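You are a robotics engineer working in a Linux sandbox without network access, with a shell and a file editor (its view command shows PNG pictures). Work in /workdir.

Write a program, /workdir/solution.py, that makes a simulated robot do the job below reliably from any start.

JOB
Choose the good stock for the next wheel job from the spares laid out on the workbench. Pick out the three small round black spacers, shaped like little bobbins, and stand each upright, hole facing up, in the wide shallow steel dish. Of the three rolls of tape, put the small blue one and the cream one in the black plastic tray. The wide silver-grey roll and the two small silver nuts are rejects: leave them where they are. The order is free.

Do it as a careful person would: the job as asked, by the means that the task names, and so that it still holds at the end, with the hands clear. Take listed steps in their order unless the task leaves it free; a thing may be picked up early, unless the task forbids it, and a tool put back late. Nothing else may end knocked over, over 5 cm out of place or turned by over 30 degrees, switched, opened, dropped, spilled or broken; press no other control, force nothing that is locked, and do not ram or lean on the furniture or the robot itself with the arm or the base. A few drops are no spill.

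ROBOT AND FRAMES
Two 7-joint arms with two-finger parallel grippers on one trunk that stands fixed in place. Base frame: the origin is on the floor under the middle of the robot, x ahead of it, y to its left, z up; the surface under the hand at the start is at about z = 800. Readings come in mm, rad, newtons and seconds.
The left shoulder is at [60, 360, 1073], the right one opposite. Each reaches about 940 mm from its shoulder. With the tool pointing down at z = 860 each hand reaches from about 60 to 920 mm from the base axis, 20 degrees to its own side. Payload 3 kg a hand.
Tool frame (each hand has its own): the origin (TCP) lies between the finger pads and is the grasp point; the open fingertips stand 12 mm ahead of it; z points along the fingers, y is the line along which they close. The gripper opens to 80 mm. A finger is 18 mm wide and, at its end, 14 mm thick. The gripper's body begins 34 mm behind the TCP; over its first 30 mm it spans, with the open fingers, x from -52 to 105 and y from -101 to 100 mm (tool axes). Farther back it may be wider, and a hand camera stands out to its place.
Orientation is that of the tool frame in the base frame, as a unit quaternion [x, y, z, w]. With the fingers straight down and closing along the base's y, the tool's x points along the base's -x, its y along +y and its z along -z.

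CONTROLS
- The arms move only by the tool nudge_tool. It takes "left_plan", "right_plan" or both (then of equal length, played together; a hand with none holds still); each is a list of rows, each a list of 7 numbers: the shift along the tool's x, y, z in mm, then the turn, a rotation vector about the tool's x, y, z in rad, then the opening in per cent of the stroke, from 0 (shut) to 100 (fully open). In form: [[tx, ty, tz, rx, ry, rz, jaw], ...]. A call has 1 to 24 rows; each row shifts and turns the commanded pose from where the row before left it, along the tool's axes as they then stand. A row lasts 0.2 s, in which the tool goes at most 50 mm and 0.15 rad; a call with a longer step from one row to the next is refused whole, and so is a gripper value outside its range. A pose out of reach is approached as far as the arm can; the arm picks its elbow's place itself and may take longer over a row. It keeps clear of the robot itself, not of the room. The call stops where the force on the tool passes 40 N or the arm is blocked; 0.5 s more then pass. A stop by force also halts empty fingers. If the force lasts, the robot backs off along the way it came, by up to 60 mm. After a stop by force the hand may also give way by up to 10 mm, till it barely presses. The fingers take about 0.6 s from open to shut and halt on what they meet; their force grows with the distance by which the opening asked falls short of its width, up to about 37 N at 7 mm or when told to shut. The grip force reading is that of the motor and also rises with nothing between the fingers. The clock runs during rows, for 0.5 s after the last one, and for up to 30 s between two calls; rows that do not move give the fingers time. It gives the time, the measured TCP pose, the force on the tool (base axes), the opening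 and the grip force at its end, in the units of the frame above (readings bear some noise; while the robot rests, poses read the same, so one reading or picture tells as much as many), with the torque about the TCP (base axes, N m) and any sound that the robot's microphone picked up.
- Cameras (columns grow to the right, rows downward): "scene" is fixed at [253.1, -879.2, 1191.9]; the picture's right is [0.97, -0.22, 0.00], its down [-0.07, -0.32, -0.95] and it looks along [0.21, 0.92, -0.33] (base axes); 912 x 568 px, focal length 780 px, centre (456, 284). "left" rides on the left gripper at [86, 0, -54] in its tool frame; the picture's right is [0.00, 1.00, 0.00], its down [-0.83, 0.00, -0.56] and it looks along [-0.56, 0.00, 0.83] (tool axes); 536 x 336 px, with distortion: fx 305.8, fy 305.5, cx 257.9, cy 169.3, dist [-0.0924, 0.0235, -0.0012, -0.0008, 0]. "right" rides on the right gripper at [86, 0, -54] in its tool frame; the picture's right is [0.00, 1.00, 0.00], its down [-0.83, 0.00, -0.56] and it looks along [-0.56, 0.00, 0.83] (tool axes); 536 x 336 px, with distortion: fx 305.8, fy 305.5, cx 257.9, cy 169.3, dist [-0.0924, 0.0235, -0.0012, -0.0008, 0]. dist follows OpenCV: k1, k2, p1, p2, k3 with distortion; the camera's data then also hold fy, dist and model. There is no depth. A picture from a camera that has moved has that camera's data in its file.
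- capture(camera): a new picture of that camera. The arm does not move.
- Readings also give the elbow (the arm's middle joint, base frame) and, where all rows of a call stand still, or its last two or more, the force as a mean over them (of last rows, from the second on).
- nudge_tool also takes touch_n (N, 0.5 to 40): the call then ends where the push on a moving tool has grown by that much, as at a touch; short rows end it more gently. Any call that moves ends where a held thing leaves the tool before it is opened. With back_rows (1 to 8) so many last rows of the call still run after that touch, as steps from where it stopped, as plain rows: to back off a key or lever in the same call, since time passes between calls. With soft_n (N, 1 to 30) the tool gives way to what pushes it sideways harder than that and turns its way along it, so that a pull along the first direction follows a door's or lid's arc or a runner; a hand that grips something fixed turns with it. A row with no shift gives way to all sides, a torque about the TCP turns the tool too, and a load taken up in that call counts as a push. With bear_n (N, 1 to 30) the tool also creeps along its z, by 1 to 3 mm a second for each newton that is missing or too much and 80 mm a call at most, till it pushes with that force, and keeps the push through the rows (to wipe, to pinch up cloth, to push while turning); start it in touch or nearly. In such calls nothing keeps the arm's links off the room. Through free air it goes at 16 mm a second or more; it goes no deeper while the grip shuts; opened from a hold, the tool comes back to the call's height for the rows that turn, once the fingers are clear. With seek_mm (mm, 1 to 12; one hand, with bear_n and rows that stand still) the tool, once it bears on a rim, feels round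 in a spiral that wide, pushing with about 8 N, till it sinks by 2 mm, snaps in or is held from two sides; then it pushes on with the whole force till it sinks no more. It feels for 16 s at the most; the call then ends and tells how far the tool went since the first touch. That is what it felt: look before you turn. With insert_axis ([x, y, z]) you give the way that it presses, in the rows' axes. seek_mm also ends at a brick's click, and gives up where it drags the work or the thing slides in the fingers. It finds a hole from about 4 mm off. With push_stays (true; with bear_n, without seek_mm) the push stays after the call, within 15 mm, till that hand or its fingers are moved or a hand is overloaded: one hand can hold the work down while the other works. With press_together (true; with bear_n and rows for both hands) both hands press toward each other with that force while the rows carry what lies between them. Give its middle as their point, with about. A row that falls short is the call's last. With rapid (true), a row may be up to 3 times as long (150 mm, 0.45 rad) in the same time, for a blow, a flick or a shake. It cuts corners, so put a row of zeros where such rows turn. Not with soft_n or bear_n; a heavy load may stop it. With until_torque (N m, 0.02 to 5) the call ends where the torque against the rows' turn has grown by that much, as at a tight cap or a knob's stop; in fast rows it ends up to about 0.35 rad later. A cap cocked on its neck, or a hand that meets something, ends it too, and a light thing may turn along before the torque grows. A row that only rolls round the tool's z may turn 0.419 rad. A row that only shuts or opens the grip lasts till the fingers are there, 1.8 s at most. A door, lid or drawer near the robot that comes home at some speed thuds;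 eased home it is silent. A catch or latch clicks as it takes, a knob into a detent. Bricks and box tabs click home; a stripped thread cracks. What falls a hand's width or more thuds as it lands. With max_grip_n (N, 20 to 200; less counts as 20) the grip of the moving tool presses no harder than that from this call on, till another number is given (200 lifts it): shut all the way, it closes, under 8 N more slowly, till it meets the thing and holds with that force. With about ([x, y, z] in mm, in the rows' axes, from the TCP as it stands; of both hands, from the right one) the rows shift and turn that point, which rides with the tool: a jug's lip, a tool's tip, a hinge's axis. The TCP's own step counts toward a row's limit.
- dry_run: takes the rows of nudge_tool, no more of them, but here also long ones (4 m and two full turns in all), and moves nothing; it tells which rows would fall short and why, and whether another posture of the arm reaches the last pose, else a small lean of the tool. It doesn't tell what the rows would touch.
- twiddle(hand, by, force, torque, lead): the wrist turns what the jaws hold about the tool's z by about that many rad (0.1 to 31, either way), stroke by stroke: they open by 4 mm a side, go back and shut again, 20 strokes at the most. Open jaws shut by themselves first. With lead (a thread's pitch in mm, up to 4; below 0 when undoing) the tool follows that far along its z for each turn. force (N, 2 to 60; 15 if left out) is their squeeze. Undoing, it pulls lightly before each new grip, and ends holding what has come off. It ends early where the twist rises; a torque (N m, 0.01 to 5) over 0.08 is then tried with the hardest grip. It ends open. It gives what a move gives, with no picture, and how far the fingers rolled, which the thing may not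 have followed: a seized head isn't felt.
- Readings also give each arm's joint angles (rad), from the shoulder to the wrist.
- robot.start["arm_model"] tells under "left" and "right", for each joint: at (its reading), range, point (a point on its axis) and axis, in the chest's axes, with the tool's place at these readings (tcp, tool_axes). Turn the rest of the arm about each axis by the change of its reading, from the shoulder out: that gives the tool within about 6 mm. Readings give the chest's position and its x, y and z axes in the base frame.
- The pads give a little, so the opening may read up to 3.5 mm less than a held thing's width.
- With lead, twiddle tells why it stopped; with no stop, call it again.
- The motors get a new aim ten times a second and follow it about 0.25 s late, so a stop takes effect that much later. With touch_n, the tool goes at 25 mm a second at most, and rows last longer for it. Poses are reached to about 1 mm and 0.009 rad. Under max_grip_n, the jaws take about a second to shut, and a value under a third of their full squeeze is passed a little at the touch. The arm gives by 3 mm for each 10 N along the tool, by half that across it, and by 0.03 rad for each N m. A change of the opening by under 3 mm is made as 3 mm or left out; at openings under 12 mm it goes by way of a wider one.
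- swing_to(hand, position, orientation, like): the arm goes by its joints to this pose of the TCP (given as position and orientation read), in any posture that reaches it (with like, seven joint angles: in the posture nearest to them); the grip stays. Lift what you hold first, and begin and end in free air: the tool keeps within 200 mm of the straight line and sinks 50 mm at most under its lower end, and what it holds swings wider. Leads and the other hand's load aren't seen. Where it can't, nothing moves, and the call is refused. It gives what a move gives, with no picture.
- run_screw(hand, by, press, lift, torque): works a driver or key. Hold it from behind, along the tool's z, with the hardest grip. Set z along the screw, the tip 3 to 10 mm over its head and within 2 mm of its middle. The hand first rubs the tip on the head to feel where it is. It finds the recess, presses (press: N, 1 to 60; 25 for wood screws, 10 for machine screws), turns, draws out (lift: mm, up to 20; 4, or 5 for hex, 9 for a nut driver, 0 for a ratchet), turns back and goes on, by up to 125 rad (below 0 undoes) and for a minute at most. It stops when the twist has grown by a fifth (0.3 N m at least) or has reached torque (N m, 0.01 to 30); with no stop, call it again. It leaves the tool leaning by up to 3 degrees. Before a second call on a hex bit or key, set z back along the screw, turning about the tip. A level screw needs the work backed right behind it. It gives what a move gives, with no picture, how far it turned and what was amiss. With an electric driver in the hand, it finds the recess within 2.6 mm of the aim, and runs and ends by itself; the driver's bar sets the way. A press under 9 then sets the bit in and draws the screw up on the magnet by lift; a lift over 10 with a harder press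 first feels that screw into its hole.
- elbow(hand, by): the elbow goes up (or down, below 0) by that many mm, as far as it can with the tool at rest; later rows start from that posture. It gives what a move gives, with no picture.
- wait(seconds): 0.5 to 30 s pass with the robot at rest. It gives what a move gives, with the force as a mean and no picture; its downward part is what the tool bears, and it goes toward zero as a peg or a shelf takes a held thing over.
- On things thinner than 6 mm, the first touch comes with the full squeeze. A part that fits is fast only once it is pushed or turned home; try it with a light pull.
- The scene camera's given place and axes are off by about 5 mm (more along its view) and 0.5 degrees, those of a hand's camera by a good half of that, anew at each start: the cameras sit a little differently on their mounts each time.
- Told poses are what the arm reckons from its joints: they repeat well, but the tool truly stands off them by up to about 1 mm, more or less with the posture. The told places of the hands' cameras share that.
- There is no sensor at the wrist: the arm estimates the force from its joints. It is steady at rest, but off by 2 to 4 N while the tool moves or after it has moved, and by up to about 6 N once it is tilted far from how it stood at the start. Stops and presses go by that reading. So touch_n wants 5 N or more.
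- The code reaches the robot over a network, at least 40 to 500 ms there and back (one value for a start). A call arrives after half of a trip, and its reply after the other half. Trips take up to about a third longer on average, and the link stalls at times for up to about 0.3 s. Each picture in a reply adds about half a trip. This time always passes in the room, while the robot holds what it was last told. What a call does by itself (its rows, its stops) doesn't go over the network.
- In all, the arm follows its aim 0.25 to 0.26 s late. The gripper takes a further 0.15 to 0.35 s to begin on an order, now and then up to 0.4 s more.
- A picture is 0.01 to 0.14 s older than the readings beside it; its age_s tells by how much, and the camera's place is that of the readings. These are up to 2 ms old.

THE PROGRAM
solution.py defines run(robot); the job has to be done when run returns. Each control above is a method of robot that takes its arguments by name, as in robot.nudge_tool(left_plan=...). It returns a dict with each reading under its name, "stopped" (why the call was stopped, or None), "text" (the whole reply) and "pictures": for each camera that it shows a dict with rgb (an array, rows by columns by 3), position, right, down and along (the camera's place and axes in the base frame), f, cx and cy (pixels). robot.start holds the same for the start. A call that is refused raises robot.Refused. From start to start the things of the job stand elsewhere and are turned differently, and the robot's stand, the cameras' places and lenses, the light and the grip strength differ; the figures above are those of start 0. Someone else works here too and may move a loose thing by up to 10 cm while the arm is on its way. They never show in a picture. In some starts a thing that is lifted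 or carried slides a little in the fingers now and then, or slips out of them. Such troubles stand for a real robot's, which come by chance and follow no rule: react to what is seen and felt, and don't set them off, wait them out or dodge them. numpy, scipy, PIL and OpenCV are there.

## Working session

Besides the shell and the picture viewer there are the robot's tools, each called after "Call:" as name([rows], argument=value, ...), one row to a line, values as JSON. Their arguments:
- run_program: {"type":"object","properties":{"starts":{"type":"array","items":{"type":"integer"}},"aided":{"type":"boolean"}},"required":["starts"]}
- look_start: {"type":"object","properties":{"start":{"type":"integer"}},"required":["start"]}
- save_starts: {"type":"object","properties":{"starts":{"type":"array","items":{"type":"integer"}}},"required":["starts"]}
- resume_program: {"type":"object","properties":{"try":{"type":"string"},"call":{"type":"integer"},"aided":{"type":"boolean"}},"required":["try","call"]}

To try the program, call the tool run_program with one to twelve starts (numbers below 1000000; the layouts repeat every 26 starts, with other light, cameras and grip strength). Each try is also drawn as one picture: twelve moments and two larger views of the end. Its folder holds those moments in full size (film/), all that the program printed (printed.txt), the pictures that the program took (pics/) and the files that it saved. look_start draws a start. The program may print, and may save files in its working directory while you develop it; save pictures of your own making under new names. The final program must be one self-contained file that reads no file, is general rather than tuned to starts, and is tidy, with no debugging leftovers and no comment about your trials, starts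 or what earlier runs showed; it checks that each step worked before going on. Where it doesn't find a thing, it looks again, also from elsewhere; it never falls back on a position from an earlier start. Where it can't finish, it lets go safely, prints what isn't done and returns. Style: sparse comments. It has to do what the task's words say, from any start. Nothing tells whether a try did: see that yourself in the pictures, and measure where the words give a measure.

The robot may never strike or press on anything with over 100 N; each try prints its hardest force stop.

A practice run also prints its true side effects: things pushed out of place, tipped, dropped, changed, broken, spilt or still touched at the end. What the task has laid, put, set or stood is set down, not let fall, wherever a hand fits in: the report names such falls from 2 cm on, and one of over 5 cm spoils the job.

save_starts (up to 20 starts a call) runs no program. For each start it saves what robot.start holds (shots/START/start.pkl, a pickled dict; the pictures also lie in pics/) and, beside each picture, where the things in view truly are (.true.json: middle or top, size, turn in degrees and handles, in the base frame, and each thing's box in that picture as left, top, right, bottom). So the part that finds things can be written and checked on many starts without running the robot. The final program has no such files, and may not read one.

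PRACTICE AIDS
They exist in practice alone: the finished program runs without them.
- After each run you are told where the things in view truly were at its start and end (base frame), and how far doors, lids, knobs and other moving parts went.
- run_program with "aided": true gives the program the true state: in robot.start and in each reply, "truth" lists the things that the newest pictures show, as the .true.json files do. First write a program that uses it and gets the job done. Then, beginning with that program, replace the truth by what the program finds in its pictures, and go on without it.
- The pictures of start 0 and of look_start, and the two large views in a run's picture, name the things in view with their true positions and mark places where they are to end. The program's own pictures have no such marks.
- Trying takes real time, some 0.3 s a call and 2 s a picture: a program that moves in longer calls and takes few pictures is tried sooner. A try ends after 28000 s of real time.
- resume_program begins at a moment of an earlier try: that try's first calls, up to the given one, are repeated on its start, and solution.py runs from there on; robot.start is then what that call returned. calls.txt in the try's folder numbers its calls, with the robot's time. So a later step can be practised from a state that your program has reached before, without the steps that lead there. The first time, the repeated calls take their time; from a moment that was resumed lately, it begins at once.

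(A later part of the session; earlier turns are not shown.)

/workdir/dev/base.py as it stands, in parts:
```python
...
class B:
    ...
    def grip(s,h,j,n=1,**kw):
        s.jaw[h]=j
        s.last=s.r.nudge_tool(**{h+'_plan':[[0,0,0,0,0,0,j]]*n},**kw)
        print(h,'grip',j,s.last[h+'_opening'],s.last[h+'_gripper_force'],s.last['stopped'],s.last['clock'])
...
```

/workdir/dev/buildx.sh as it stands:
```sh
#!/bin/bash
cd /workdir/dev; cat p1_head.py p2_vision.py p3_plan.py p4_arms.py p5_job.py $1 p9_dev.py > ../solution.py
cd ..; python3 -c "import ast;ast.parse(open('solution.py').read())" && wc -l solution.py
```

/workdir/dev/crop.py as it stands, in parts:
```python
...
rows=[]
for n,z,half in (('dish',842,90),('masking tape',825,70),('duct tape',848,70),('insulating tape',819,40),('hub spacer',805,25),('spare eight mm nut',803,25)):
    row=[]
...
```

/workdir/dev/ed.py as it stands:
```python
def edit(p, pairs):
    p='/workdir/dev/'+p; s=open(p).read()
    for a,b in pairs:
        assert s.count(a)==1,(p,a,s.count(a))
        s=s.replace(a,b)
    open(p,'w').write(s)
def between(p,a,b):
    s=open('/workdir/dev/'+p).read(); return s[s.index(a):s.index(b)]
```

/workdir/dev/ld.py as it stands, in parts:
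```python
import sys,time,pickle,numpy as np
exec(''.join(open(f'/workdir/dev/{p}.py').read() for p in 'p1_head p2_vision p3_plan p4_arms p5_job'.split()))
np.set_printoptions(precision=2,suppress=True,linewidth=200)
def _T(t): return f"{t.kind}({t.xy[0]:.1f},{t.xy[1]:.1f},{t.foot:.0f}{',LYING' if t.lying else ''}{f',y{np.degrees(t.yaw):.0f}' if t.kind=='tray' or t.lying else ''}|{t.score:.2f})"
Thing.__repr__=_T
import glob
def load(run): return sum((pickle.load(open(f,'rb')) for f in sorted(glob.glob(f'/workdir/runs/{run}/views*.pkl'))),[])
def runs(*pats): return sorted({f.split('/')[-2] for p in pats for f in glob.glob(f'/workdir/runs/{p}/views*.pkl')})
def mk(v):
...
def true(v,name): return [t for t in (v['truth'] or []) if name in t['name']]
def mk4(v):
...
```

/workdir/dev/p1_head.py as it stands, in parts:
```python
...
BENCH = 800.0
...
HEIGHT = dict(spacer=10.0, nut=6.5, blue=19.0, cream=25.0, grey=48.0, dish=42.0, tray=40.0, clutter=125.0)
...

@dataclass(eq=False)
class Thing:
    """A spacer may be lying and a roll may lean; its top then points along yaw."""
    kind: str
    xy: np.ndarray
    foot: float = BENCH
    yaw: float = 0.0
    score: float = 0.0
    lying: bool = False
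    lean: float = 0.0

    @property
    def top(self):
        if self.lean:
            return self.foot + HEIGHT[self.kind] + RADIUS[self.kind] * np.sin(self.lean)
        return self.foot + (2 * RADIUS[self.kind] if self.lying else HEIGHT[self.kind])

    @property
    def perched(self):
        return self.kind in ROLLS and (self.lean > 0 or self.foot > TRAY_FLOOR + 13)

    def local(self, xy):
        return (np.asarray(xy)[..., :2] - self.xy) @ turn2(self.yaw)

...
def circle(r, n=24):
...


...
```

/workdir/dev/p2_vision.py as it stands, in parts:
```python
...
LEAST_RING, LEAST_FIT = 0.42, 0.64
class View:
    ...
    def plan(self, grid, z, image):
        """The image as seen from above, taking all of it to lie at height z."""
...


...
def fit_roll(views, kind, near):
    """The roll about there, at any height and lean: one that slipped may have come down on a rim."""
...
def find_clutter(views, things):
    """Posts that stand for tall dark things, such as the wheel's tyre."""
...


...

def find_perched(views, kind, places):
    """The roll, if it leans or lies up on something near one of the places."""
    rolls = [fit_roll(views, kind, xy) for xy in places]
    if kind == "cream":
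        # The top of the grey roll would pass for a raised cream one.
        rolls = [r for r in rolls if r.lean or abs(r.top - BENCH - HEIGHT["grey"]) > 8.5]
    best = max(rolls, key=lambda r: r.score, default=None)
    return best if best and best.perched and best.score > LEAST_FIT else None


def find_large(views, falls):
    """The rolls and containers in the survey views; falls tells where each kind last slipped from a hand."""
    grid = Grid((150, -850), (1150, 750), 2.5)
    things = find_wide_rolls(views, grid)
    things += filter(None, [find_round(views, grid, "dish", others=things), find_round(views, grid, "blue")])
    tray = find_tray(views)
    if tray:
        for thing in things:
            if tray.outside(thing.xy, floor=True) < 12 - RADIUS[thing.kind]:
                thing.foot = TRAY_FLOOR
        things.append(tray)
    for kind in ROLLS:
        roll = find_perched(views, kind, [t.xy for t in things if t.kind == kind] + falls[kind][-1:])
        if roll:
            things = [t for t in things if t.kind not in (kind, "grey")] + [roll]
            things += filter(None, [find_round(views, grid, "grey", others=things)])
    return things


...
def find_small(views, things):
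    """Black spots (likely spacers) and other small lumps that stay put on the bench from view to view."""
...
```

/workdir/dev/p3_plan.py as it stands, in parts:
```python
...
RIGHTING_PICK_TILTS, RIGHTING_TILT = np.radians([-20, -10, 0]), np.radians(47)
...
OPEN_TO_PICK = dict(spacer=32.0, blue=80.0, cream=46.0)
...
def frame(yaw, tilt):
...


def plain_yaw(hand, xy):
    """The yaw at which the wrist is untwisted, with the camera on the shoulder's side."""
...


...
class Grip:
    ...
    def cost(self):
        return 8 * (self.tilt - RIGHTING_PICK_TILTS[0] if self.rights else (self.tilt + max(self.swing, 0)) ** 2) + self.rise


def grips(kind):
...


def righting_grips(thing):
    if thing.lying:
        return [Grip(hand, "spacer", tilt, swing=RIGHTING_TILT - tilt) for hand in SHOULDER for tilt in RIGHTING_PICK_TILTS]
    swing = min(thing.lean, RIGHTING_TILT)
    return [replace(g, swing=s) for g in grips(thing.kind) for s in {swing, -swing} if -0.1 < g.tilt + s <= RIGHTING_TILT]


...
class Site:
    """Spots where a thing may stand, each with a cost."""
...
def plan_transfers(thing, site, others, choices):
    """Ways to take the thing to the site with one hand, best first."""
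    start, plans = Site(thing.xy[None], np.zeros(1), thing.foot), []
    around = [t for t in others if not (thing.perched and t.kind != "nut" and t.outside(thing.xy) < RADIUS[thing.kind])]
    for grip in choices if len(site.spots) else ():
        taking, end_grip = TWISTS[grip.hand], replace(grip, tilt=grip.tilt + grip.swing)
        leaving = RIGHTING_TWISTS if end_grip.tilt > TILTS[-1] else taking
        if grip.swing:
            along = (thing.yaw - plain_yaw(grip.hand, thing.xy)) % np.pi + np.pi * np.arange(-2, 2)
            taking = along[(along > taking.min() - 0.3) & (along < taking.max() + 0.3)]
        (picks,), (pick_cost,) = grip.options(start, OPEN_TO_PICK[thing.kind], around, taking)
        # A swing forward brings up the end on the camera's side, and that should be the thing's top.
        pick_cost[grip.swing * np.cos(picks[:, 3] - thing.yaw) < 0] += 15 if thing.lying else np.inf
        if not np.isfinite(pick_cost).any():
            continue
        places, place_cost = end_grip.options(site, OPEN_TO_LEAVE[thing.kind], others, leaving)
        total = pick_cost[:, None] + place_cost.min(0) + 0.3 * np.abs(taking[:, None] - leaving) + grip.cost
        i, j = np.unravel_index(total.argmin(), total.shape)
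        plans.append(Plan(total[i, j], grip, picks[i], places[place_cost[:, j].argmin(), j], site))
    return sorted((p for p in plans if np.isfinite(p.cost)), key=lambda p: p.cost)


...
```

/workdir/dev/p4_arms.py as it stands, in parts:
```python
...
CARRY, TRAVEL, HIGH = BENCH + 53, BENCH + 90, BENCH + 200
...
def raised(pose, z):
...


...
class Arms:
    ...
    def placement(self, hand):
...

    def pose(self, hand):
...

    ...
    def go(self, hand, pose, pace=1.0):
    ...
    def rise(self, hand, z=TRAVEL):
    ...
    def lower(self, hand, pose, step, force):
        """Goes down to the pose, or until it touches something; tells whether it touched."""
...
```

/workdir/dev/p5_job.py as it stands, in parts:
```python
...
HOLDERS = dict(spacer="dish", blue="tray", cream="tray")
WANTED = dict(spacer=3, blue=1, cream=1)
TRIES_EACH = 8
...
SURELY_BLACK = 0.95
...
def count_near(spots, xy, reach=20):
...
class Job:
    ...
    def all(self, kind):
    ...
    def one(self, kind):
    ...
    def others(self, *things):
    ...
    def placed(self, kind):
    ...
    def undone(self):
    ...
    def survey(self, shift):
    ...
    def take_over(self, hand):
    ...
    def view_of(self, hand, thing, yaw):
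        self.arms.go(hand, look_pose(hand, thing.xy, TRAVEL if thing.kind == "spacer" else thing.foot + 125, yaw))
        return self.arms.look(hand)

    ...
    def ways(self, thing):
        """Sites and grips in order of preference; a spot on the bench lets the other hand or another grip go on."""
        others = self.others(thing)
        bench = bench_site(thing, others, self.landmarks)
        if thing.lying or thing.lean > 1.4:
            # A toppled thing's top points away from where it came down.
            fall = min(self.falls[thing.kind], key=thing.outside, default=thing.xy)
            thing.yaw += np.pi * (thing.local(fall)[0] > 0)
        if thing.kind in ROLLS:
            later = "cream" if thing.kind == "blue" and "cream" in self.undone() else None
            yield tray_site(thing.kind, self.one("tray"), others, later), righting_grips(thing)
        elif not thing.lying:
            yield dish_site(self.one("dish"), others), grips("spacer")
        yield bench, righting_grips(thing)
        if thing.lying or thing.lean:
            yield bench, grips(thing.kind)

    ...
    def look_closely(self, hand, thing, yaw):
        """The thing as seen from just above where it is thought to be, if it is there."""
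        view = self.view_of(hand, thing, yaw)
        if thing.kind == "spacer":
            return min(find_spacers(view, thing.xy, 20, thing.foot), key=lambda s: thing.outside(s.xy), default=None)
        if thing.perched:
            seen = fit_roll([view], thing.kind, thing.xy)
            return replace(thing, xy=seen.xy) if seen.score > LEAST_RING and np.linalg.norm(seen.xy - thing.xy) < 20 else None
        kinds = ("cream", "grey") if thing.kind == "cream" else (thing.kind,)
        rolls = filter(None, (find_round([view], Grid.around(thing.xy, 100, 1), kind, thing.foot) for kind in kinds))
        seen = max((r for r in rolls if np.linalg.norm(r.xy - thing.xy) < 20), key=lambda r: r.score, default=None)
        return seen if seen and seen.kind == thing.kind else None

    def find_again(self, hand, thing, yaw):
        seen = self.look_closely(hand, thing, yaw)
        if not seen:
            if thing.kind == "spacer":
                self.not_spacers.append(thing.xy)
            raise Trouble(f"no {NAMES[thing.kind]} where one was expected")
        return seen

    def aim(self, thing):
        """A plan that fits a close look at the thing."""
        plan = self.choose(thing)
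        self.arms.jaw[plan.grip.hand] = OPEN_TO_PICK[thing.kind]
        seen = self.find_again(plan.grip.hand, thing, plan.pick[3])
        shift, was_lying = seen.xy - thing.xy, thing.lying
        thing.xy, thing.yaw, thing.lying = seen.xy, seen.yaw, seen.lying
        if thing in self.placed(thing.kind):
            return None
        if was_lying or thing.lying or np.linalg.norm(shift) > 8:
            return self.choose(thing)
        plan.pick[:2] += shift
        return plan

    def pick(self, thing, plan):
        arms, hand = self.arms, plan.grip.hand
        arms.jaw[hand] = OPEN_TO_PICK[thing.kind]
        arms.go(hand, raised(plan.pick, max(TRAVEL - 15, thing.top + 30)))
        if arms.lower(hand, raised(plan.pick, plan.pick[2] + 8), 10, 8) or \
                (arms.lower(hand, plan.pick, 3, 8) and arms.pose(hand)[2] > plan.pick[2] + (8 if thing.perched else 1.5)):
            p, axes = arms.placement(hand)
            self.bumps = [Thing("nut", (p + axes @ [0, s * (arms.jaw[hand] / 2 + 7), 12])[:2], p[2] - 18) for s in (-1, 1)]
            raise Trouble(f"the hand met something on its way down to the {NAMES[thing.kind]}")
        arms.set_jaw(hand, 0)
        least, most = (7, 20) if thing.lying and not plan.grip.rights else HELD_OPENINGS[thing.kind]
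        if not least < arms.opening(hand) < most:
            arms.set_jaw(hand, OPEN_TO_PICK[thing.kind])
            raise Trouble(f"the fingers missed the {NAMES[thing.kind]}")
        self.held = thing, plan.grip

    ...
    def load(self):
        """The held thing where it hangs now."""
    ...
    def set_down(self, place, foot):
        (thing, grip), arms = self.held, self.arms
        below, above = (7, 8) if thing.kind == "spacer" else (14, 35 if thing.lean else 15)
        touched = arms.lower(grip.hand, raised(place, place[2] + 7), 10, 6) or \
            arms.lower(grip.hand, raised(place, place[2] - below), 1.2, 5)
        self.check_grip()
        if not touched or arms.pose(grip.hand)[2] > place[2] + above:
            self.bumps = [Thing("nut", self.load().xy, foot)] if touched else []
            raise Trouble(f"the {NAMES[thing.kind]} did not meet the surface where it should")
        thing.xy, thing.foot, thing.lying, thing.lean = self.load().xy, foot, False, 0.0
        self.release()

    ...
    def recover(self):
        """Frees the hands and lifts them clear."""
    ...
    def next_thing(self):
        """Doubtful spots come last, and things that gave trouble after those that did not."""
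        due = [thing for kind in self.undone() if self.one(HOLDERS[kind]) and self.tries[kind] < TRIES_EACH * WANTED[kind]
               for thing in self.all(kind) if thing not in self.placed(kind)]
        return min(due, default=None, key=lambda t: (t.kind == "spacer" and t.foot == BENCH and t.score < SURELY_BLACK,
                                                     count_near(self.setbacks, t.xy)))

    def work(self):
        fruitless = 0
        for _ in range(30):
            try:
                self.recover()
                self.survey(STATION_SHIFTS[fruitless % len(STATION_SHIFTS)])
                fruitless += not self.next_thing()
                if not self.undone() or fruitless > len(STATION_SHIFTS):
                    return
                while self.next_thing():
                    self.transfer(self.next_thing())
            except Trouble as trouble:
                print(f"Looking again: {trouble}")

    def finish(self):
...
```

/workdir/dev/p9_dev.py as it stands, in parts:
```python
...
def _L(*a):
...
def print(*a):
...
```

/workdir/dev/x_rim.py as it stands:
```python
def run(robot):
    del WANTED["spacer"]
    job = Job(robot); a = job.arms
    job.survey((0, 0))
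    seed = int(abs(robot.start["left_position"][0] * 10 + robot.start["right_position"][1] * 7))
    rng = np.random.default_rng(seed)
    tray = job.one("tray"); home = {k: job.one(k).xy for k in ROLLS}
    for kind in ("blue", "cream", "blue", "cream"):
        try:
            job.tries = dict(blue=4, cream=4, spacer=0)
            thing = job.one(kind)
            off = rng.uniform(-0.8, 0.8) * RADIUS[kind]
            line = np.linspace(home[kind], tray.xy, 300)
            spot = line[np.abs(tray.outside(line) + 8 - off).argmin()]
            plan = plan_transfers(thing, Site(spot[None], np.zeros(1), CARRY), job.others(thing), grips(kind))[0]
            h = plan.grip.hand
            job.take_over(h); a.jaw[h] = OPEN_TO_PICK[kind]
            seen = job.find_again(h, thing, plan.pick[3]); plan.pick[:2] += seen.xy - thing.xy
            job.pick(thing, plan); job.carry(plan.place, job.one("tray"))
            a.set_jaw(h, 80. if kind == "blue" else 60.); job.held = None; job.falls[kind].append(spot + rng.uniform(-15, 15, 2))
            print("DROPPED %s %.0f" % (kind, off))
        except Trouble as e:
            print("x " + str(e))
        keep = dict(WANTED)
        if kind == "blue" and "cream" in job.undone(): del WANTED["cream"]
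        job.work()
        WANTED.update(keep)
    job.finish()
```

```bash
cd /workdir && for s in 0 2 3 4 8 10; do echo == $s; grep -E "TRUE (insul|mask)|^PRINT|^PLAN|limit at" runs/014_start$s/log.txt | sed -E 's/ rise0 rightsFalse//; s/tray\(.*/T/; s/PRINT (Looking again: )?//; s/insulating tape/b/; s/masking tape/c/; s/\.0([,)])/\1/g; s/\[ *([-0-9]+)\.[0-9]* +([-0-9]+)\.[0-9]* +([0-9]+)\.[0-9]* +/[\1 \2 \3 /g; s/ +/ /g; s/ where one was expected//' | cut -c1-125 | awk '{k=substr($0,1,13)} k!=p1 && k!=p2 || /TRUE|DROPPED/ {print} {p2=p1;p1=k}' | head -24; done
```

```text
== 0
 TRUE b (557, 55, 809) 0
 TRUE c (428, 289, 812) 0
DROPPED blue -14
 TRUE b (678, 159, 849) 0
PLAN blue(677.3,161.2,843|0.85) left tilt0 side0 c0.0 [677 161 858 2.83 0. ] [815 225 819 2.97 0. ] T
 TRUE b (811, 226, 813) 0
DROPPED cream -34
 TRUE b (813, 225, 813) 0
 TRUE c (736, 257, 838) 24
PLAN cream(735.3,258.6,830|0.73) left tilt20 side1 c2.3 [722 213 851 2.86 0.35] [757 292 821 2.22 -0.08] T
 TRUE c (794, 321, 816) 0
DROPPED blue -22
 TRUE b (743, 169, 835) 90
PLAN blue(741,173.1,831|0.79) left tilt0 side0 c0.6 [741 173 846 2.87 0. ] [650 25 815 2.63 0. ] None
PLAN blue(649.7,24.1,800|0.79) left tilt0 side0 c0.0 [649 24 815 2.62 0. ] [809 202 819 2.93 0. ] T
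 TRUE b (650, 25, 831) 90
no blue tape
x stopped in row 5 (left hand): the held thing left the tool; the commanded pose is now the measured one
fall [763 284 847 2.39 0.14]
 TRUE c (791, 313, 816) 0
Not done: 1 blue tape not in place in the tray
== 2
 TRUE b (594, -251, 809) 0
 TRUE c (405, 74, 812) 0
x the fingers missed the blue tape
 TRUE b (673, -278, 809) 0
PLAN blue(668.4,-279.1,800|0.92) left tilt35 side0 c7.2 [668 -279 821 -0.81 0.61] [863 366 825 0.88 0.61] T
 TRUE b (862, 367, 813) 0
DROPPED cream 0
 TRUE c (630, 220, 852) 0
PLAN cream(629,220.5,839|0.81) left tilt0 side1 c0.0 [617 174 856 2.9 0. ] [788 242 821 3.04 0. ] T
 TRUE c (793, 289, 816) 0
DROPPED blue 23
 TRUE b (701, 127, 831) 90
PLAN blue(699.6,127,817|0.80) left tilt0 side0 c9.8 [699 127 832 4.08 0. ] [793 421 826 1.65 0.82] T
no blue tape
PLAN blue(698.4,128.1,816|0.79) left tilt0 side0 c9.8 [698 128 831 4.06 0. ] [793 421 826 1.65 0.82] T
PLAN blue(699.6,127.2,819|0.82) left tilt0 side0 c10.0 [699 127 834 4.08 0. ] [793 421 826 1.65 0.82] T
DROPPED cream 39
 TRUE c (593, 193, 836) 27
PLAN cream(591.7,193.9,821|0.87) left tilt0 side-1 c2.2 [552 219 838 4.12 0. ] [784 359 827 4.34 0.47] T
 TRUE c (827, 342, 816) 0
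PLAN blue(699,127.6,817|0.78) left tilt0 side0 c5.9 [699 127 832 4.07 0. ] [747 232 826 4.53 0.82] T
no blue tape
PLAN blue(698.8,127.2,817|0.80) left tilt0 side0 c5.9 [698 127 832 4.09 0. ] [747 232 826 4.53 0.82] T
PLAN blue(699,127.5,817|0.80) left tilt0 side0 c5.9 [698 127 832 4.07 0. ] [747 232 826 4.53 0.82] T
== 3
 TRUE b (461, -123, 809) 0
 TRUE c (466, 274, 812) 0
DROPPED blue -21
 TRUE b (745, 206, 835) 90
PLAN blue(742.8,206.1,826|0.79) left tilt0 side0 c7.1 [742 206 841 1.29 0. ] [809 232 826 1.4 0.82] T
the hand met something on its way down to the blue tape
PLAN blue(743,205.7,825|0.79) left tilt0 side0 c33.0 [743 205 840 1.3 0. ] [819 280 826 1.47 0.82] T
no blue tape
PLAN blue(742.7,206.2,825|0.79) left tilt0 side0 c33.0 [742 206 840 1.3 0. ] [819 280 826 1.47 0.82] T
the hand met something on its way down to the blue tape
no blue tape
DROPPED cream -16
 TRUE c (753, 276, 838) 25
PLAN cream(752.1,276.1,826|0.77) left tilt20 side1 c1.9 [734 232 848 2.77 0.35] [834 241 821 2.87 -0.08] T
 TRUE b (764, 202, 834) 90
 TRUE c (847, 286, 816) 0
PLAN blue(742.6,205.4,825|0.71) left tilt0 side0 c6.8 [742 205 840 1.29 0. ] [475 200 822 1.2 0.82] None
no blue tape
PLAN blue(762.2,201.5,824|0.82) left tilt0 side0 c6.9 [762 201 839 1.2 0. ] [625 75 822 1.63 0.82] None
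PLAN blue(625.6,74.5,800|0.82) left tilt0 side0 c0.2 [625 74 815 2.85 0. ] [758 234 819 3.14 0. ] T
 TRUE b (625, 77, 809) 0
 TRUE b (759, 235, 813) 0
PLAN cream(840.9,283.8,826|0.71) left tilt0 side1 c8.4 [803 312 843 0.91 0. ] [805 345 830 1.55 0.82] T
the fingers missed the cream tape
== 4
 TRUE b (538, -82, 809) 0
 TRUE c (282, 151, 812) 0
 #29 t60.6 l n1 [609.4, 273.3, 868.9] w80.2 F[0.6, 0.8, -1.7] Q[-0 0 0 2.2 -0.2 0.6 0.1] stopped in row 1 (left hand): the fo
DROPPED blue -16
 TRUE b (653, 293, 834) 90
PLAN blue(648.9,292.6,822|0.67) left tilt0 side0 c5.9 [648 292 837 1.4 0. ] [629 482 826 1.78 0.82] T
no blue tape
PLAN blue(649.2,293.6,823|0.78) left tilt0 side0 c5.9 [649 293 838 1.41 0. ] [631 475 826 1.77 0.82] T
PLAN blue(648.7,294.4,824|0.78) left tilt0 side0 c5.9 [648 294 839 1.47 0. ] [631 475 826 1.77 0.82] T
DROPPED cream 19
 TRUE b (653, 293, 835) 90
 TRUE c (486, 317, 838) 29
PLAN cream(482.1,316.3,823|0.85) left tilt0 side1 c2.1 [483 269 839 3.17 0. ] [624 436 827 3.36 0.5 ] T
 TRUE c (615, 482, 816) 0
PLAN blue(649.5,292.2,823|0.71) left tilt0 side0 c5.9 [649 292 838 1.43 0. ] [640 370 826 1.59 0.82] T
no blue tape
PLAN cream(613.8,483.3,813|0.74) left tilt0 side-1 c5.8 [581 517 830 3.89 0. ] [613 424 830 4.26 0.82] T
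 TRUE c (648, 386, 816) 0
no cream tape
x no blue tape
PLAN blue(649.3,292.5,824|0.69) left tilt0 side0 c6.7 [649 292 839 1.44 0. ] [629 507 826 2.35 0.82] T
no blue tape
DROPPED cream -38
 TRUE c (568, 361, 839) 25
== 8
 TRUE b (511, -265, 809) 0
 TRUE c (307, 2, 812) 0
DROPPED blue -5
 TRUE b (730, 40, 813) 180
DROPPED cream -31
 TRUE c (706, 68, 846) 12
PLAN cream(704.2,70.8,836|0.89) left tilt0 side1 c0.0 [684 27 853 2.72 0. ] [754 36 821 2.77 0. ] T
the cream tape did not meet the surface where it should
 TRUE b (729, 41, 813) 180
 TRUE c (400, -51, 812) 0
PLAN cream(399.2,-48.7,800|0.78) left tilt0 side-1 c0.1 [422 -8 817 2.61 0. ] [809 195 821 3.22 0. ] T
 TRUE c (813, 149, 816) 0
DROPPED blue -7
 TRUE b (708, -26, 849) 180
PLAN blue(706.8,-23.1,844|0.91) left tilt0 side0 c0.0 [706 -23 859 2.61 0. ] [752 45 819 2.72 0. ] T
 TRUE b (755, 44, 813) 180
x stopped in row 5 (left hand): the held thing left the tool; the commanded pose is now the measured one
fall [809 196 845 3.22 0. ]
 TRUE c (817, 155, 816) 0
Done.
== 10
 TRUE b (546, -100, 809) 0
 TRUE c (307, 70, 812) 0
x stopped in row 6 (right hand): the held thing left the tool; the commanded pose is now the measured one
fall [573 -77 868 3.3 -0.01]
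 TRUE b (586, -61, 814) 8
PLAN blue(588.2,-60.7,800|0.89) left tilt0 side0 c0.0 [588 -60 815 2.47 0. ] [771 290 819 3.04 0. ] T
 TRUE b (771, 291, 813) 0
DROPPED cream 31
 TRUE c (529, 198, 834) 25
PLAN cream(533.2,199.5,816|0.76) left tilt0 side1 c2.1 [559 160 833 3.75 0. ] [703 226 827 3.86 0.48] T
 TRUE c (672, 261, 816) 0
DROPPED blue 19
 TRUE b (615, 106, 831) 90
PLAN blue(619.4,106,813|0.79) left tilt0 side0 c5.9 [619 105 828 3.94 0. ] [763 325 826 4.4 0.82] T
 TRUE b (763, 325, 813) 0
DROPPED cream -40
 TRUE c (619, 253, 836) 22
PLAN cream(621.4,257.3,822|0.71) left tilt20 side1 c1.2 [649 219 844 3.77 0.35] [701 225 821 3.69 -0.03] T
 TRUE c (679, 266, 816) 0
Done.
```

```bash
cd /workdir && python3 - <<'E'
exec(open('/workdir/dev/ed.py').read())
edit('p2_vision.py',[
(between('p2_vision.py','def find_perched','def find_large'),
'''def find_perched(views, kind, flat, falls):
    """The roll, if it is better explained as leaning or lying up on something than as the flat one."""
    rolls = [fit_roll(views, kind, xy) for xy in falls[-1:] + ([flat.xy] if flat else [])]
    if kind == "cream":
        # The top of the grey roll would pass for a raised cream one.
        rolls = [r for r in rolls if r.lean or abs(r.top - BENCH - HEIGHT["grey"]) > 8.5]
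    best = max(rolls, key=lambda r: r.score, default=None)
    return best if best and best.perched and best.score > max(LEAST_FIT, flat.score + 0.1 if flat else 0) else None


'''),
('find_perched(views, kind, [t.xy for t in things if t.kind == kind] + falls[kind][-1:])','find_perched(views, kind, next((t for t in things if t.kind == kind), None), falls[kind])'),
('falls tells where each kind last slipped from a hand','falls tells where things of each kind left a hand'),
])
edit('p5_job.py',[
(between('p5_job.py','        if thing.perched:\n            seen = fit_roll','        kinds = ("cream"'),''),
('''        self.arms.jaw[plan.grip.hand] = OPEN_TO_PICK[thing.kind]
''','''        if thing.perched:
            return plan
        self.arms.jaw[plan.grip.hand] = OPEN_TO_PICK[thing.kind]
'''),
('"""A plan that fits a close look at the thing."""','"""A plan that fits a close look at the thing; a perched roll is better known from the survey\'s many views."""'),
('else thing.foot + 125, yaw','else BENCH + 125, yaw'),
(between('p5_job.py','        if arms.lower(hand, raised(plan.pick','            p, axes = arms.placement(hand)\n            self.bumps'),
'''        touched = arms.lower(hand, raised(plan.pick, plan.pick[2] + 8), 10, 8) or arms.lower(hand, plan.pick, 3, 8)
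        if touched and arms.pose(hand)[2] > plan.pick[2] + (14 if thing.perched else 1.5):
'''),
('''        thing.xy, thing.foot, thing.lying, thing.lean = self.load().xy, foot, False, 0.0
''','''        if thing.lean:
            self.falls[thing.kind].append(self.load().xy)
        thing.xy, thing.foot, thing.lying, thing.lean = self.load().xy, foot, False, 0.0
'''),
(between('p5_job.py','        """Doubtful spots come last','    def work'),
'''        """A perched roll is in the way and comes first; doubtful spots come last, after the things that gave trouble."""
        due = [thing for kind in self.undone() if self.one(HOLDERS[kind]) and self.tries[kind] < TRIES_EACH * WANTED[kind]
               for thing in self.all(kind) if thing not in self.placed(kind)]
        return min(due, default=None, key=lambda t: (
            not t.perched, t.kind == "spacer" and t.foot == BENCH and t.score < SURELY_BLACK, count_near(self.setbacks, t.xy)))

'''),
])
E
cat > /tmp/d.py <<'E'
exec(open('/workdir/dev/ld.py').read())
S=[v for v in load('014_start0') if v['tag']=='survey']
for i in range(0,len(S),8):
    V=S[i:i+8]
    if true(V[-1],'insul')[0]['centre'][0]!=743: continue
    views=[mk(v) for v in V]
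    F=dict(spacer=[],blue=[np.array([700,160.])],cream=[])
    large=find_large(views,F); clutter=find_clutter(views,large); spots,lumps=find_small(views,large)
    j=Job.__new__(Job); j.bumps=[];j.setbacks=[];j.not_spacers=[];j.tries=dict.fromkeys(WANTED,0);j.held=None;j.falls=F
    j.landmarks=[t.xy for t in large]+[x.xy for x in spots if x.score>SURELY_BLACK]
    j.things=large+clutter+lumps
    t=j.one('blue'); print(t,t.lean,t.yaw)
    for site,ch in j.ways(t):
        P=plan_transfers(t,site,j.others(t),ch); print(len(ch),[(p.cost,p.grip,p.pick,p.place) for p in P[:2]])
E
python3 /tmp/d.py; grep -n -B4 "PLAN blue(741" runs/014_start0/log.txt | cut -c1-420
```

```text
blue(740.4,172.8,831|0.79) 1.5383835914556023 -0.8122749221715022
2 []
2 []
14 [(np.float64(0.6033638073021705), Grip(hand='left', kind='blue', tilt=np.float64(0.0), side=0, rise=0, swing=0.0), array([740.44, 172.77, 846.23,   2.87,   0.  ]), array([650.  ,  25.  , 815.5 ,   2.63,   0.  ])), (np.float64(0.7593279262329653), Grip(hand='left', kind='blue', tilt=np.float64(0.13962634015954636), side=0, rise=0, swing=0.0), array([740.44, 172.77, 848.06,   2.87,   0.14]), array([650.  ,  25.  , 817.33,   2.63,   0.14]))]
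155-SURVEY [cream(798.5,322.7,804|0.75), dish(515.1,-342.5,800|0.65), tray(810.4,243.6,800,y167|0.87), blue(741.0,173.1,831|0.79), grey(414.9,131.4,800|0.70), spacer(398.8,-108.4,800|1.10), spacer(339.2,230.7,800|1.10), spacer(540.6,-33.0,800|1.09), spacer(509.7,-78.9,800|0.69)] 38 231
156-  #173 t351.2 r n5 [552.5, -340.0, 999.2] w0.0 F[2.8, -1.6, 2.0] Q[-0.1  0.1  0.2  2.1 -0.   1.2  0. ]  
157-  #174 t354.7 r n14 [310.0, -499.6, 1179.7] w0.0 F[0.8, -0.6, 0.9] Q[-0.4 -0.9 -0.1  2.5 -0.   1.5  0. ]  
158-  #175 dry every row is in reach
159:PLAN blue(741.0,173.1,831|0.79) left tilt0 side0 rise0 rightsFalse c0.6 [741.   173.06 846.32   2.87   0.  ] [650.    25.   815.5    2.63   0.  ] None
```

```bash
cd /workdir && python3 - <<'E'
exec(open('/workdir/dev/ed.py').read())
edit('p1_head.py',[
('''    def local(self''','''    @property
    def toppled(self):
        return self.lying or self.lean > 1.4

    def local(self'''),
])
edit('p3_plan.py',[
(between('p3_plan.py','    swing = min(thing.lean, RIGHTING_TILT)','\n\n@dataclass\nclass Site'),
'''    return [replace(grip, swing=swing) for grip in grips(thing.kind)
            for swing in {min(thing.lean, RIGHTING_TILT - grip.tilt), -min(thing.lean, grip.tilt + 0.1)}
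            if abs(swing) >= min(thing.lean, 0.45)]
'''),
('''        return 8 * (self.tilt - RIGHTING_PICK_TILTS[0] if self.rights else (self.tilt + max(self.swing, 0)) ** 2) + self.rise
''','''        if self.rights:
            return 8 * (self.tilt - RIGHTING_PICK_TILTS[0])
        return 8 * (self.tilt + max(self.swing, 0)) ** 2 - 10 * abs(self.swing) + self.rise
'''),
('15 if thing.lying else','15 if thing.toppled else'),
])
edit('p5_job.py',[('if thing.lying or thing.lean > 1.4:','if thing.toppled:')])
s=open('/workdir/dev/x_rim.py').read()
s=s.replace('("blue", "cream", "blue", "cream")','("blue", "blue", "blue")').replace('dict(blue=4,','dict(blue=5,').replace('''    job.finish()''','''    del WANTED["cream"]; job.finish()''')
open('/workdir/dev/x_rim.py','w').write(s)
E
python3 /tmp/d.py | cut -c1-400; bash dev/buildx.sh x_rim.py
```

```text
blue(740.4,172.8,831|0.79) 1.5383835914556023 -0.8122749221715022
14 [(np.float64(-1.4666379858053693), Grip(hand='left', kind='blue', tilt=np.float64(0.4363323129985824), side=0, rise=0, swing=np.float64(-0.5363323129985824)), array([740.44, 172.77, 851.09,   2.33,   0.44]), array([830.23, 222.66, 819.84,   2.44,  -0.1 ])), (np.float64(13.498786617042803), Grip(hand='left', kind='blue', tilt=np.float64(0.0), side=0, rise=0, swing=np.float64(0.8203047484373349))
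14 [(np.float64(-0.8632741785031985), Grip(hand='left', kind='blue', tilt=np.float64(0.4363323129985824), side=0, rise=0, swing=np.float64(-0.5363323129985824)), array([740.44, 172.77, 851.09,   2.33,   0.44]), array([650.  ,  25.  , 815.84,   2.1 ,  -0.1 ])), (np.float64(13.194895114093931), Grip(hand='left', kind='blue', tilt=np.float64(0.0), side=0, rise=0, swing=np.float64(0.8203047484373349))
14 [(np.float64(0.6033638073021705), Grip(hand='left', kind='blue', tilt=np.float64(0.0), side=0, rise=0, swing=0.0), array([740.44, 172.77, 846.23,   2.87,   0.  ]), array([650.  ,  25.  , 815.5 ,   2.63,   0.  ])), (np.float64(0.7593279262329653), Grip(hand='left', kind='blue', tilt=np.float64(0.13962634015954636), side=0, rise=0, swing=0.0), array([740.44, 172.77, 848.06,   2.87,   0.14]), arra
1252 solution.py
```

Call:
run_program(starts=[0,2,3,4,5,6], aided=true)

```text
start 0: the program ran to its end; ended at 352 s after 171 calls; force stops 0; side effects: insulating tape tipped; insulating tape was let fall 3 cm into its place; picture: runs/015_start0/film.png
truly, at the start (base frame, mm): hub spacer middle [339.0, 227.0, 805.0], turned -152.0 degrees; dish top [517.0, -343.0, 814.0], turned -75.0 degrees; hub spacer middle [542.0, -36.0, 805.0], turned -107.0 degrees; hub spacer middle [398.0, -112.0, 805.0], turned -127.0 degrees; insulating tape middle [557.0, 55.0, 809.0], turned 65.0 degrees; tray top [809.0, 244.0, 804.0], turned 167.0 degrees; masking tape middle [428.0, 289.0, 812.0], turned -170.0 degrees; duct tape middle [415.0, 128.0, 824.0], turned 104.0 degrees; spare eight mm nut middle [598.0, 319.0, 803.0], turned 116.0 degrees; spare eight mm nut middle [509.0, -83.0, 803.0], turned -176.0 degrees; parts dish middle [517.0, -343.0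, 821.0], turned -75.0 degrees; parts tray middle [809.0, 244.0, 820.0], turned 167.0 degrees
truly, at the end (base frame, mm): hub spacer middle [339.0, 227.0, 805.0], turned -152.0 degrees; dish top [517.0, -343.0, 814.0], turned -75.0 degrees; hub spacer middle [542.0, -36.0, 805.0], turned -107.0 degrees; hub spacer middle [398.0, -112.0, 805.0], turned -127.0 degrees; insulating tape middle [796.0, 140.0, 813.0], turned -43.0 degrees; tray top [810.0, 247.0, 804.0], turned 167.0 degrees; masking tape middle [428.0, 289.0, 812.0], turned -170.0 degrees; duct tape middle [415.0, 128.0, 824.0], turned 104.0 degrees; spare eight mm nut middle [598.0, 319.0, 803.0], turned 116.0 degrees; spare eight mm nut middle [509.0, -83.0, 803.0], turned -176.0 degrees; parts dish middle [517.0, -343.0, 821.0], turned -75.0 degrees
truly, parts that move: degreaser spray trigger turns from 0 (shut) to 20 (open) degrees: -0 at the start, -0 to -0 on the way, -0 at the end
DROPPED blue -14 / DROPPED blue -19 / DROPPED blue -22 / Done.

start 2: the program ran to its end; ended at 407 s after 185 calls; force stops 0; side effects: insulating tape tipped; picture: runs/015_start2/film.png
truly, at the start (base frame, mm): hub spacer middle [513.0, 87.0, 805.0], turned 48.0 degrees; dish top [899.0, -432.0, 814.0], turned 104.0 degrees; hub spacer middle [641.0, -152.0, 805.0], turned 156.0 degrees; hub spacer middle [768.0, -122.0, 805.0], turned 17.0 degrees; insulating tape middle [594.0, -251.0, 809.0], turned 152.0 degrees; tray top [783.0, 314.0, 804.0], turned -33.0 degrees; masking tape middle [405.0, 74.0, 812.0], turned 49.0 degrees; duct tape middle [534.0, -74.0, 824.0], turned 103.0 degrees; spare eight mm nut middle [684.0, -52.0, 803.0], turned 62.0 degrees; spare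 eight mm nut middle [912.0, -58.0, 803.0], turned 107.0 degrees; parts tray middle [783.0, 314.0, 820.0], turned -33.0 degrees
truly, at the end (base frame, mm): 
DROPPED blue -16 / DROPPED blue -1 / DROPPED blue -18 / Done.

start 3: the program crashed; ended at 84 s after 45 calls; force stops 0; side effects: none; picture: runs/015_start3/film.png
truly, at the start (base frame, mm): hub spacer middle [443.0, 445.0, 805.0], turned -2.0 degrees; hub spacer middle [577.0, 249.0, 805.0], turned 129.0 degrees; hub spacer middle [586.0, -1.0, 805.0], turned -12.0 degrees; insulating tape middle [461.0, -123.0, 809.0], turned -89.0 degrees; tray top [840.0, 288.0, 804.0], turned 159.0 degrees; masking tape middle [466.0, 274.0, 812.0], turned 162.0 degrees; duct tape middle [456.0, 58.0, 824.0], turned 95.0 degrees; spare eight mm nut middle [571.0, 376.0, 803.0], turned 31.0 degrees; spare eight mm nut middle [495.0, -39.0, 803.0], turned -141.0 degrees; wooden chock middle [717.0, -399.0, 838.0], turned -94.0 degrees
truly, at the end (base frame, mm): hub spacer middle [443.0, 445.0, 805.0], turned -2.0 degrees; dish top [468.0, -396.0, 814.0], turned -156.0 degrees; hub spacer middle [577.0, 249.0, 805.0], turned 129.0 degrees; hub spacer middle [586.0, -1.0, 805.0], turned -12.0 degrees; insulating tape middle [750.0, 211.0, 813.0], turned -69.0 degrees; tray top [840.0, 288.0, 804.0], turned 159.0 degrees; masking tape middle [466.0, 274.0, 812.0], turned 162.0 degrees; duct tape middle [456.0, 58.0, 824.0], turned 95.0 degrees; spare eight mm nut middle [571.0, 376.0, 803.0], turned 31.0 degrees; spare eight mm nut middle [495.0, -39.0, 803.0], turned -141.0 degrees; parts dish middle [468.0, -396.0, 821.0], turned -156.0 degrees; wooden chock middle [717.0, -399.0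, 838.0], turned -94.0 degrees; rag middle [807.0, -662.0, 802.0], its own corners [[713.0, -547.0, 801.0], [753.0, -775.0, 800.0], [878.0, -785.0, 800.0], [882.0, -587.0, 806.0]], 100% lying open
truly, parts that move: freehub body turns from 0 (shut) to 360 (open) degrees: 0 at the start, 0 to 0 on the way, 0 at the end
DROPPED blue -21
Traceback (most recent call last):
  File "solution.py", line 1248, in run
    try: _run(_R(robot))
         ~~~~^^^^^^^^^^^
  File "solution.py", line 1186, in run
    plan = plan_transfers(thing, Site(spot[None], np.zeros(1), CARRY), job.others(thing), grips(kind))[0]
           ~~~~~~~~~~~~~~~~~~~~~~~~~~~~~~~~~~~~~~~~~~~~~~~~~~~~~~~~~~~~~~~~~~~~~~~~~~~~~~~~~~~~~~~~~~~^^^
IndexError: list index out of range

start 4: the program ran to its end; ended at 536 s after 255 calls; force stops 0; side effects: insulating tape tipped; picture: runs/015_start4/film.png
truly, at the start (base frame, mm): hub spacer middle [502.0, 85.0, 805.0], turned -61.0 degrees; dish top [858.0, -218.0, 814.0], turned -124.0 degrees; hub spacer middle [481.0, 118.0, 805.0], turned -1.0 degrees; hub spacer middle [759.0, -46.0, 805.0], turned 57.0 degrees; insulating tape middle [538.0, -82.0, 809.0], turned 117.0 degrees; tray top [644.0, 421.0, 804.0], turned 0.0 degrees; masking tape middle [282.0, 151.0, 812.0], turned -39.0 degrees; duct tape middle [400.0, 17.0, 824.0], turned -77.0 degrees; spare eight mm nut middle [566.0, 173.0, 803.0], turned -82.0 degrees; spare eight mm nut middle [441.0, 148.0, 803.0], turned 58.0 degrees; parts tray middle [644.0, 421.0, 820.0], turned 0.0 degrees; parts dish middle [858.0, -218.0, 821.0], turned -124.0 degrees
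truly, at the end (base frame, mm): hub spacer middle [502.0, 85.0, 805.0], turned -61.0 degrees; dish top [858.0, -218.0, 814.0], turned -124.0 degrees; hub spacer middle [481.0, 118.0, 805.0], turned -1.0 degrees; hub spacer middle [759.0, -46.0, 805.0], turned 57.0 degrees; insulating tape middle [595.0, 347.0, 813.0], turned -77.0 degrees; tray top [644.0, 421.0, 804.0], turned 0.0 degrees; masking tape middle [282.0, 151.0, 812.0], turned -39.0 degrees; duct tape middle [400.0, 17.0, 824.0], turned -77.0 degrees; spare eight mm nut middle [566.0, 172.0, 803.0], turned -81.0 degrees; spare eight mm nut middle [441.0, 148.0, 803.0], turned 58.0 degrees
x the fingers missed the blue tape / row 5 (left hand): SLIP / DROPPED blue 11 / DROPPED blue 20 / Done.

start 5: the program ran to its end; ended at 411 s after 203 calls; force stops 0; side effects: insulating tape tipped; picture: runs/015_start5/film.png
truly, at the start (base frame, mm): hub spacer middle [528.0, 278.0, 805.0], turned 22.0 degrees; dish top [826.0, -252.0, 814.0], turned 12.0 degrees; hub spacer middle [448.0, 79.0, 805.0], turned -28.0 degrees; hub spacer middle [882.0, -131.0, 805.0], turned -174.0 degrees; insulating tape middle [558.0, -190.0, 809.0], turned -98.0 degrees; tray top [797.0, 361.0, 804.0], turned -78.0 degrees; masking tape middle [353.0, 163.0, 812.0], turned -53.0 degrees; duct tape middle [615.0, -47.0, 824.0], turned 129.0 degrees; spare eight mm nut middle [461.0, -13.0, 803.0], turned 30.0 degrees; spare eight mm nut middle [916.0, 78.0, 803.0], turned -179.0 degrees; parts tray middle [797.0, 361.0, 820.0], turned -78.0 degrees; parts dish middle [826.0, -252.0, 821.0], turned 12.0 degrees
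truly, at the end (base frame, mm): hub spacer middle [528.0, 278.0, 805.0], turned 22.0 degrees; dish top [826.0, -252.0, 814.0], turned 12.0 degrees; hub spacer middle [448.0, 79.0, 805.0], turned -28.0 degrees; hub spacer middle [882.0, -131.0, 805.0], turned -174.0 degrees; insulating tape middle [824.0, 328.0, 813.0], turned 113.0 degrees; tray top [797.0, 362.0, 804.0], turned -78.0 degrees; masking tape middle [353.0, 163.0, 812.0], turned -53.0 degrees; duct tape middle [615.0, -47.0, 824.0], turned 129.0 degrees; spare eight mm nut middle [461.0, -13.0, 803.0], turned 30.0 degrees; spare eight mm nut middle [916.0, 78.0, 803.0], turned -179.0 degrees
truly, parts that move: pump key slides from 0 (shut) to 2 (open) mm: -0 at the start, -0 to -0 on the way, -0 at the end; degreaser spray trigger turns from 0 (shut) to 20 (open) degrees: -0 at the start, -0 to -0 on the way, -0 at the end
DROPPED blue -24 / row 5 (left hand): SLIP / DROPPED blue 21 / DROPPED blue 12 / Done.

start 6: the program ran to its end; ended at 551 s after 221 calls; force stops 0; side effects: none; picture: runs/015_start6/film.png
truly, at the start (base frame, mm): hub spacer middle [469.0, 211.0, 805.0], turned -62.0 degrees; dish top [933.0, -349.0, 814.0], turned 132.0 degrees; hub spacer middle [440.0, 7.0, 805.0], turned -126.0 degrees; hub spacer middle [589.0, 17.0, 805.0], turned 49.0 degrees; insulating tape middle [744.0, -59.0, 809.0], turned -58.0 degrees; tray top [844.0, 323.0, 804.0], turned -32.0 degrees; masking tape middle [494.0, 99.0, 812.0], turned 135.0 degrees; duct tape middle [526.0, -79.0, 824.0], turned -84.0 degrees; spare eight mm nut middle [691.0, 19.0, 803.0], turned -118.0 degrees; spare eight mm nut middle [824.0, -169.0, 803.0], turned -144.0 degrees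; parts tray middle [844.0, 323.0, 820.0], turned -32.0 degrees
truly, at the end (base frame, mm): hub spacer middle [469.0, 211.0, 805.0], turned -62.0 degrees; dish top [933.0, -349.0, 814.0], turned 132.0 degrees; hub spacer middle [440.0, 7.0, 805.0], turned -126.0 degrees; hub spacer middle [589.0, 17.0, 805.0], turned 49.0 degrees; insulating tape middle [819.0, 256.0, 813.0], turned 19.0 degrees; tray top [844.0, 323.0, 804.0], turned -32.0 degrees; masking tape middle [494.0, 99.0, 812.0], turned 135.0 degrees; duct tape middle [526.0, -79.0, 824.0], turned -84.0 degrees; spare eight mm nut middle [691.0, 19.0, 803.0], turned -118.0 degrees; spare eight mm nut middle [824.0, -169.0, 803.0], turned -144.0 degrees
DROPPED blue 12 / DROPPED blue -10 / DROPPED blue -6 / Done.
```

```bash
cd /workdir && for s in 0 2 3 4 5 6; do echo == $s; grep -E "TRUE (insul)|^PRINT|^PLAN|limit at" runs/015_start$s/log.txt | sed -E 's/ rise0 rightsFalse//; s/ side0//; s/tray\(.*/T/; s/PRINT (Looking again: )?//; s/insulating tape/b/; s/\.0([,)])/\1/g; s/\[ *([-0-9]+)\.[0-9]* +([-0-9]+)\.[0-9]* +([0-9]+)\.[0-9]* +/[\1 \2 \3 /g; s/ +/ /g; s/ where one was expected//' | cut -c1-105 ; done
```

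```text
== 0
 TRUE b (557, 55, 809) 0
DROPPED blue -14
 TRUE b (678, 151, 849) 0
PLAN blue(677.7,153.6,843|0.85) left tilt0 c0.0 [677 153 858 2.82 0. ] [815 228 819 2.97 0. ] T
 TRUE b (817, 229, 813) 0
DROPPED blue -19
 TRUE b (711, 154, 835) 90
PLAN blue(710.2,156.2,826|0.71) left tilt25 c-3.6 [710 156 846 3.1 0.44] [838 256 819 3.18 -0.1 ] T
 TRUE b (826, 256, 813) 0
DROPPED blue -22
 TRUE b (796, 140, 813) 180
Done.
== 2
 TRUE b (594, -251, 809) 0
DROPPED blue -16
 TRUE b (778, 234, 813) 180
DROPPED blue -1
 TRUE b (728, 158, 849) 180
PLAN blue(725.8,158.7,838|0.91) left tilt0 c0.0 [725 158 853 2.85 0. ] [822 289 819 3.05 0. ] T
 TRUE b (825, 289, 813) 180
DROPPED blue -18
 TRUE b (751, 199, 835) 90
PLAN blue(748.3,199.4,823|0.79) left tilt35 c-3.6 [748 199 844 4.68 0.61] [823 306 819 4.64 -0.1 ] T
Done.
== 3
 TRUE b (461, -123, 809) 0
DROPPED blue -21
 TRUE b (750, 211, 813) 0
== 4
 TRUE b (538, -82, 809) 0
x the fingers missed the blue tape
 TRUE b (617, -54, 809) 0
PLAN blue(613.7,-55.3,800|0.88) left tilt0 c0.0 [613 -55 815 2.5 0. ] [592 346 819 3.12 0. ] T
stopped in row 5 (left hand): the held thing left the tool; the commanded pose is now the measured one
fall [614 -53 842 2.49 0. ]
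 TRUE b (618, -55, 809) 0
PLAN blue(614.4,-56.8,800|0.89) left tilt0 c0.0 [614 -56 815 2.5 0. ] [592 346 819 3.12 0. ] T
 TRUE b (595, 347, 813) 0
DROPPED blue 11
 TRUE b (602, 213, 831) 90
PLAN blue(599.6,211.7,820|0.81) left tilt0 c-1.1 [599 211 835 4.34 0. ] [624 330 826 4.4 0.82] T
 TRUE b (624, 324, 813) 0
DROPPED blue 20
 TRUE b (608, 162, 809) 180
PLAN blue(603.5,160.9,800|0.90) left tilt0 c0.0 [603 160 815 2.79 0. ] [592 347 819 3.12 0. ] T
 TRUE b (595, 347, 813) 180
Done.
== 5
 TRUE b (558, -190, 809) 0
DROPPED blue -24
 TRUE b (749, 278, 834) 90
PLAN blue(747.8,278.7,823|0.81) left tilt0 c-2.5 [747 278 838 3.81 0. ] [721 299 826 4.1 0.82] T
stopped in row 5 (left hand): the held thing left the tool; the commanded pose is now the measured one
fall [748 278 878 3.8 -0. ]
 TRUE b (701, 299, 813) 0
DROPPED blue 21
 TRUE b (764, 195, 828) 43
PLAN blue(762.2,195.3,819|0.90) left tilt30 c-3.6 [762 195 839 1.77 0.52] [832 322 819 2.05 -0.1 ] T
 TRUE b (836, 314, 813) 0
DROPPED blue 12
 TRUE b (757, 154, 809) 180
PLAN blue(755.5,154.6,800|0.92) left tilt0 c0.1 [755 154 815 2.51 0. ] [822 328 819 2.75 0. ] T
 TRUE b (824, 328, 813) 180
Done.
== 6
 TRUE b (744, -59, 809) 0
DROPPED blue 12
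 TRUE b (768, 137, 831) 90
PLAN blue(766.3,135.2,816|0.81) left tilt35 c-3.6 [766 135 837 0.99 0.61] [812 232 819 1.23 -0.1 ] T
 TRUE b (812, 244, 813) 0
DROPPED blue -10
 TRUE b (798, 168, 849) 0
PLAN blue(796,167.6,835|0.92) left tilt0 c0.0 [796 167 850 2.89 0. ] [818 257 819 3.01 0. ] T
 TRUE b (820, 257, 813) 0
DROPPED blue -6
 TRUE b (795, 165, 849) 0
PLAN blue(793,164.2,835|0.92) left tilt0 c0.0 [792 164 850 2.88 0. ] [818 256 819 3.01 0. ] T
 TRUE b (819, 256, 813) 0
Done.
```

```bash
cd /workdir && python3 - <<'E'
exec(open('/workdir/dev/ed.py').read())
edit('p2_vision.py',[
('''    rolls = [fit_roll(views, kind, xy) for xy in falls[-1:] + ([flat.xy] if flat else [])]
''','''    places = falls[-1:] + ([flat.xy] if flat else [fall + way for fall in falls[-1:] for way in circle(85, 6)])
    rolls = [fit_roll(views, kind, xy) for xy in places]
''')])
E
cat > dev/x_dish.py <<'E'


def run(robot):
    del WANTED["blue"], WANTED["cream"]
    job = Job(robot); a = job.arms; job.falls.update(blue=[], cream=[])
    job.survey((0, 0))
    seed = int(abs(robot.start["left_position"][0] * 10 + robot.start["right_position"][1] * 7))
    rng = np.random.default_rng(seed + 1)
    for rnd in range(2):
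        dish = job.one("dish"); job.tries["spacer"] = 14
        for k, thing in enumerate([s for s in job.all("spacer") if s.score > .95 or s.foot > BENCH][:3]):
            try:
                way = frame(plain_yaw("right", dish.xy) - 0.4 - 0.55 * k - 0.9 * (dish.xy[0] < 600), 0)[:2, 0]
                off = rng.uniform(55, 105)
                plan = plan_transfers(thing, Site((dish.xy + way * (off - 45))[None], np.zeros(1), CARRY), job.others(thing), grips("spacer"))[0]
                h = plan.grip.hand
                job.take_over(h); a.jaw[h] = 32.
                seen = job.find_again(h, thing, plan.pick[3]); plan.pick[:2] += seen.xy - thing.xy
                job.pick(thing, plan)
                a.go(h, raised(a.pose(h), plan.place[2]))
                W = np.r_[way, 0, 0, 0]
                a.go(h, plan.place + 105 * W)
                poses = [plan.place + d * W for d in (95, 71, 45, 19, 5, 0)]
                rows = a.rows(h, poses)
                for r in rows[3:]: r[6] = 35.
                a.state = robot.nudge_tool(**{h + "_plan": rows}); a.jaw[h] = 28.
                job.held = None; job.falls["spacer"].append(dish.xy + way * (off - 10)); thing.xy = dish.xy + way * off
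                print("D%.0f" % off); _L("PRINT at", thing.xy, dish.xy); a.rise(h)
            except (Trouble, IndexError) as e:
                print("x " + str(e)); job.recover()
        job.work()
        if job.undone(): break
    job.finish()
E
bash dev/buildx.sh x_dish.py; cat > dev/sp.sh <<'E'
#!/bin/bash
for r in "$@"; do echo == $r; grep -E "TRUE (hub|parts dish)|^PRINT|^PLAN|limit at|-> None" runs/$r/log.txt | grep -v "PRINT D[0-9]" | sed -E 's/ rightsFalse//; s/ side0//; s/ rise0 / /; s/dish\(.*/D/; s/PRINT (Looking again: )?//; s/hub spacer/s/; s/\.0([,)])/\1/g; s/\[ *([-0-9]+)\.[0-9]* +([-0-9]+)\.[0-9]* +([0-9]+)\.[0-9]* +/[\1 \2 \3 /g; s/ +/ /g; s/ where one was expected//; s/PLAN spacer/P/' | cut -c1-115 | uniq; done
E
```

```text
1256 solution.py
```

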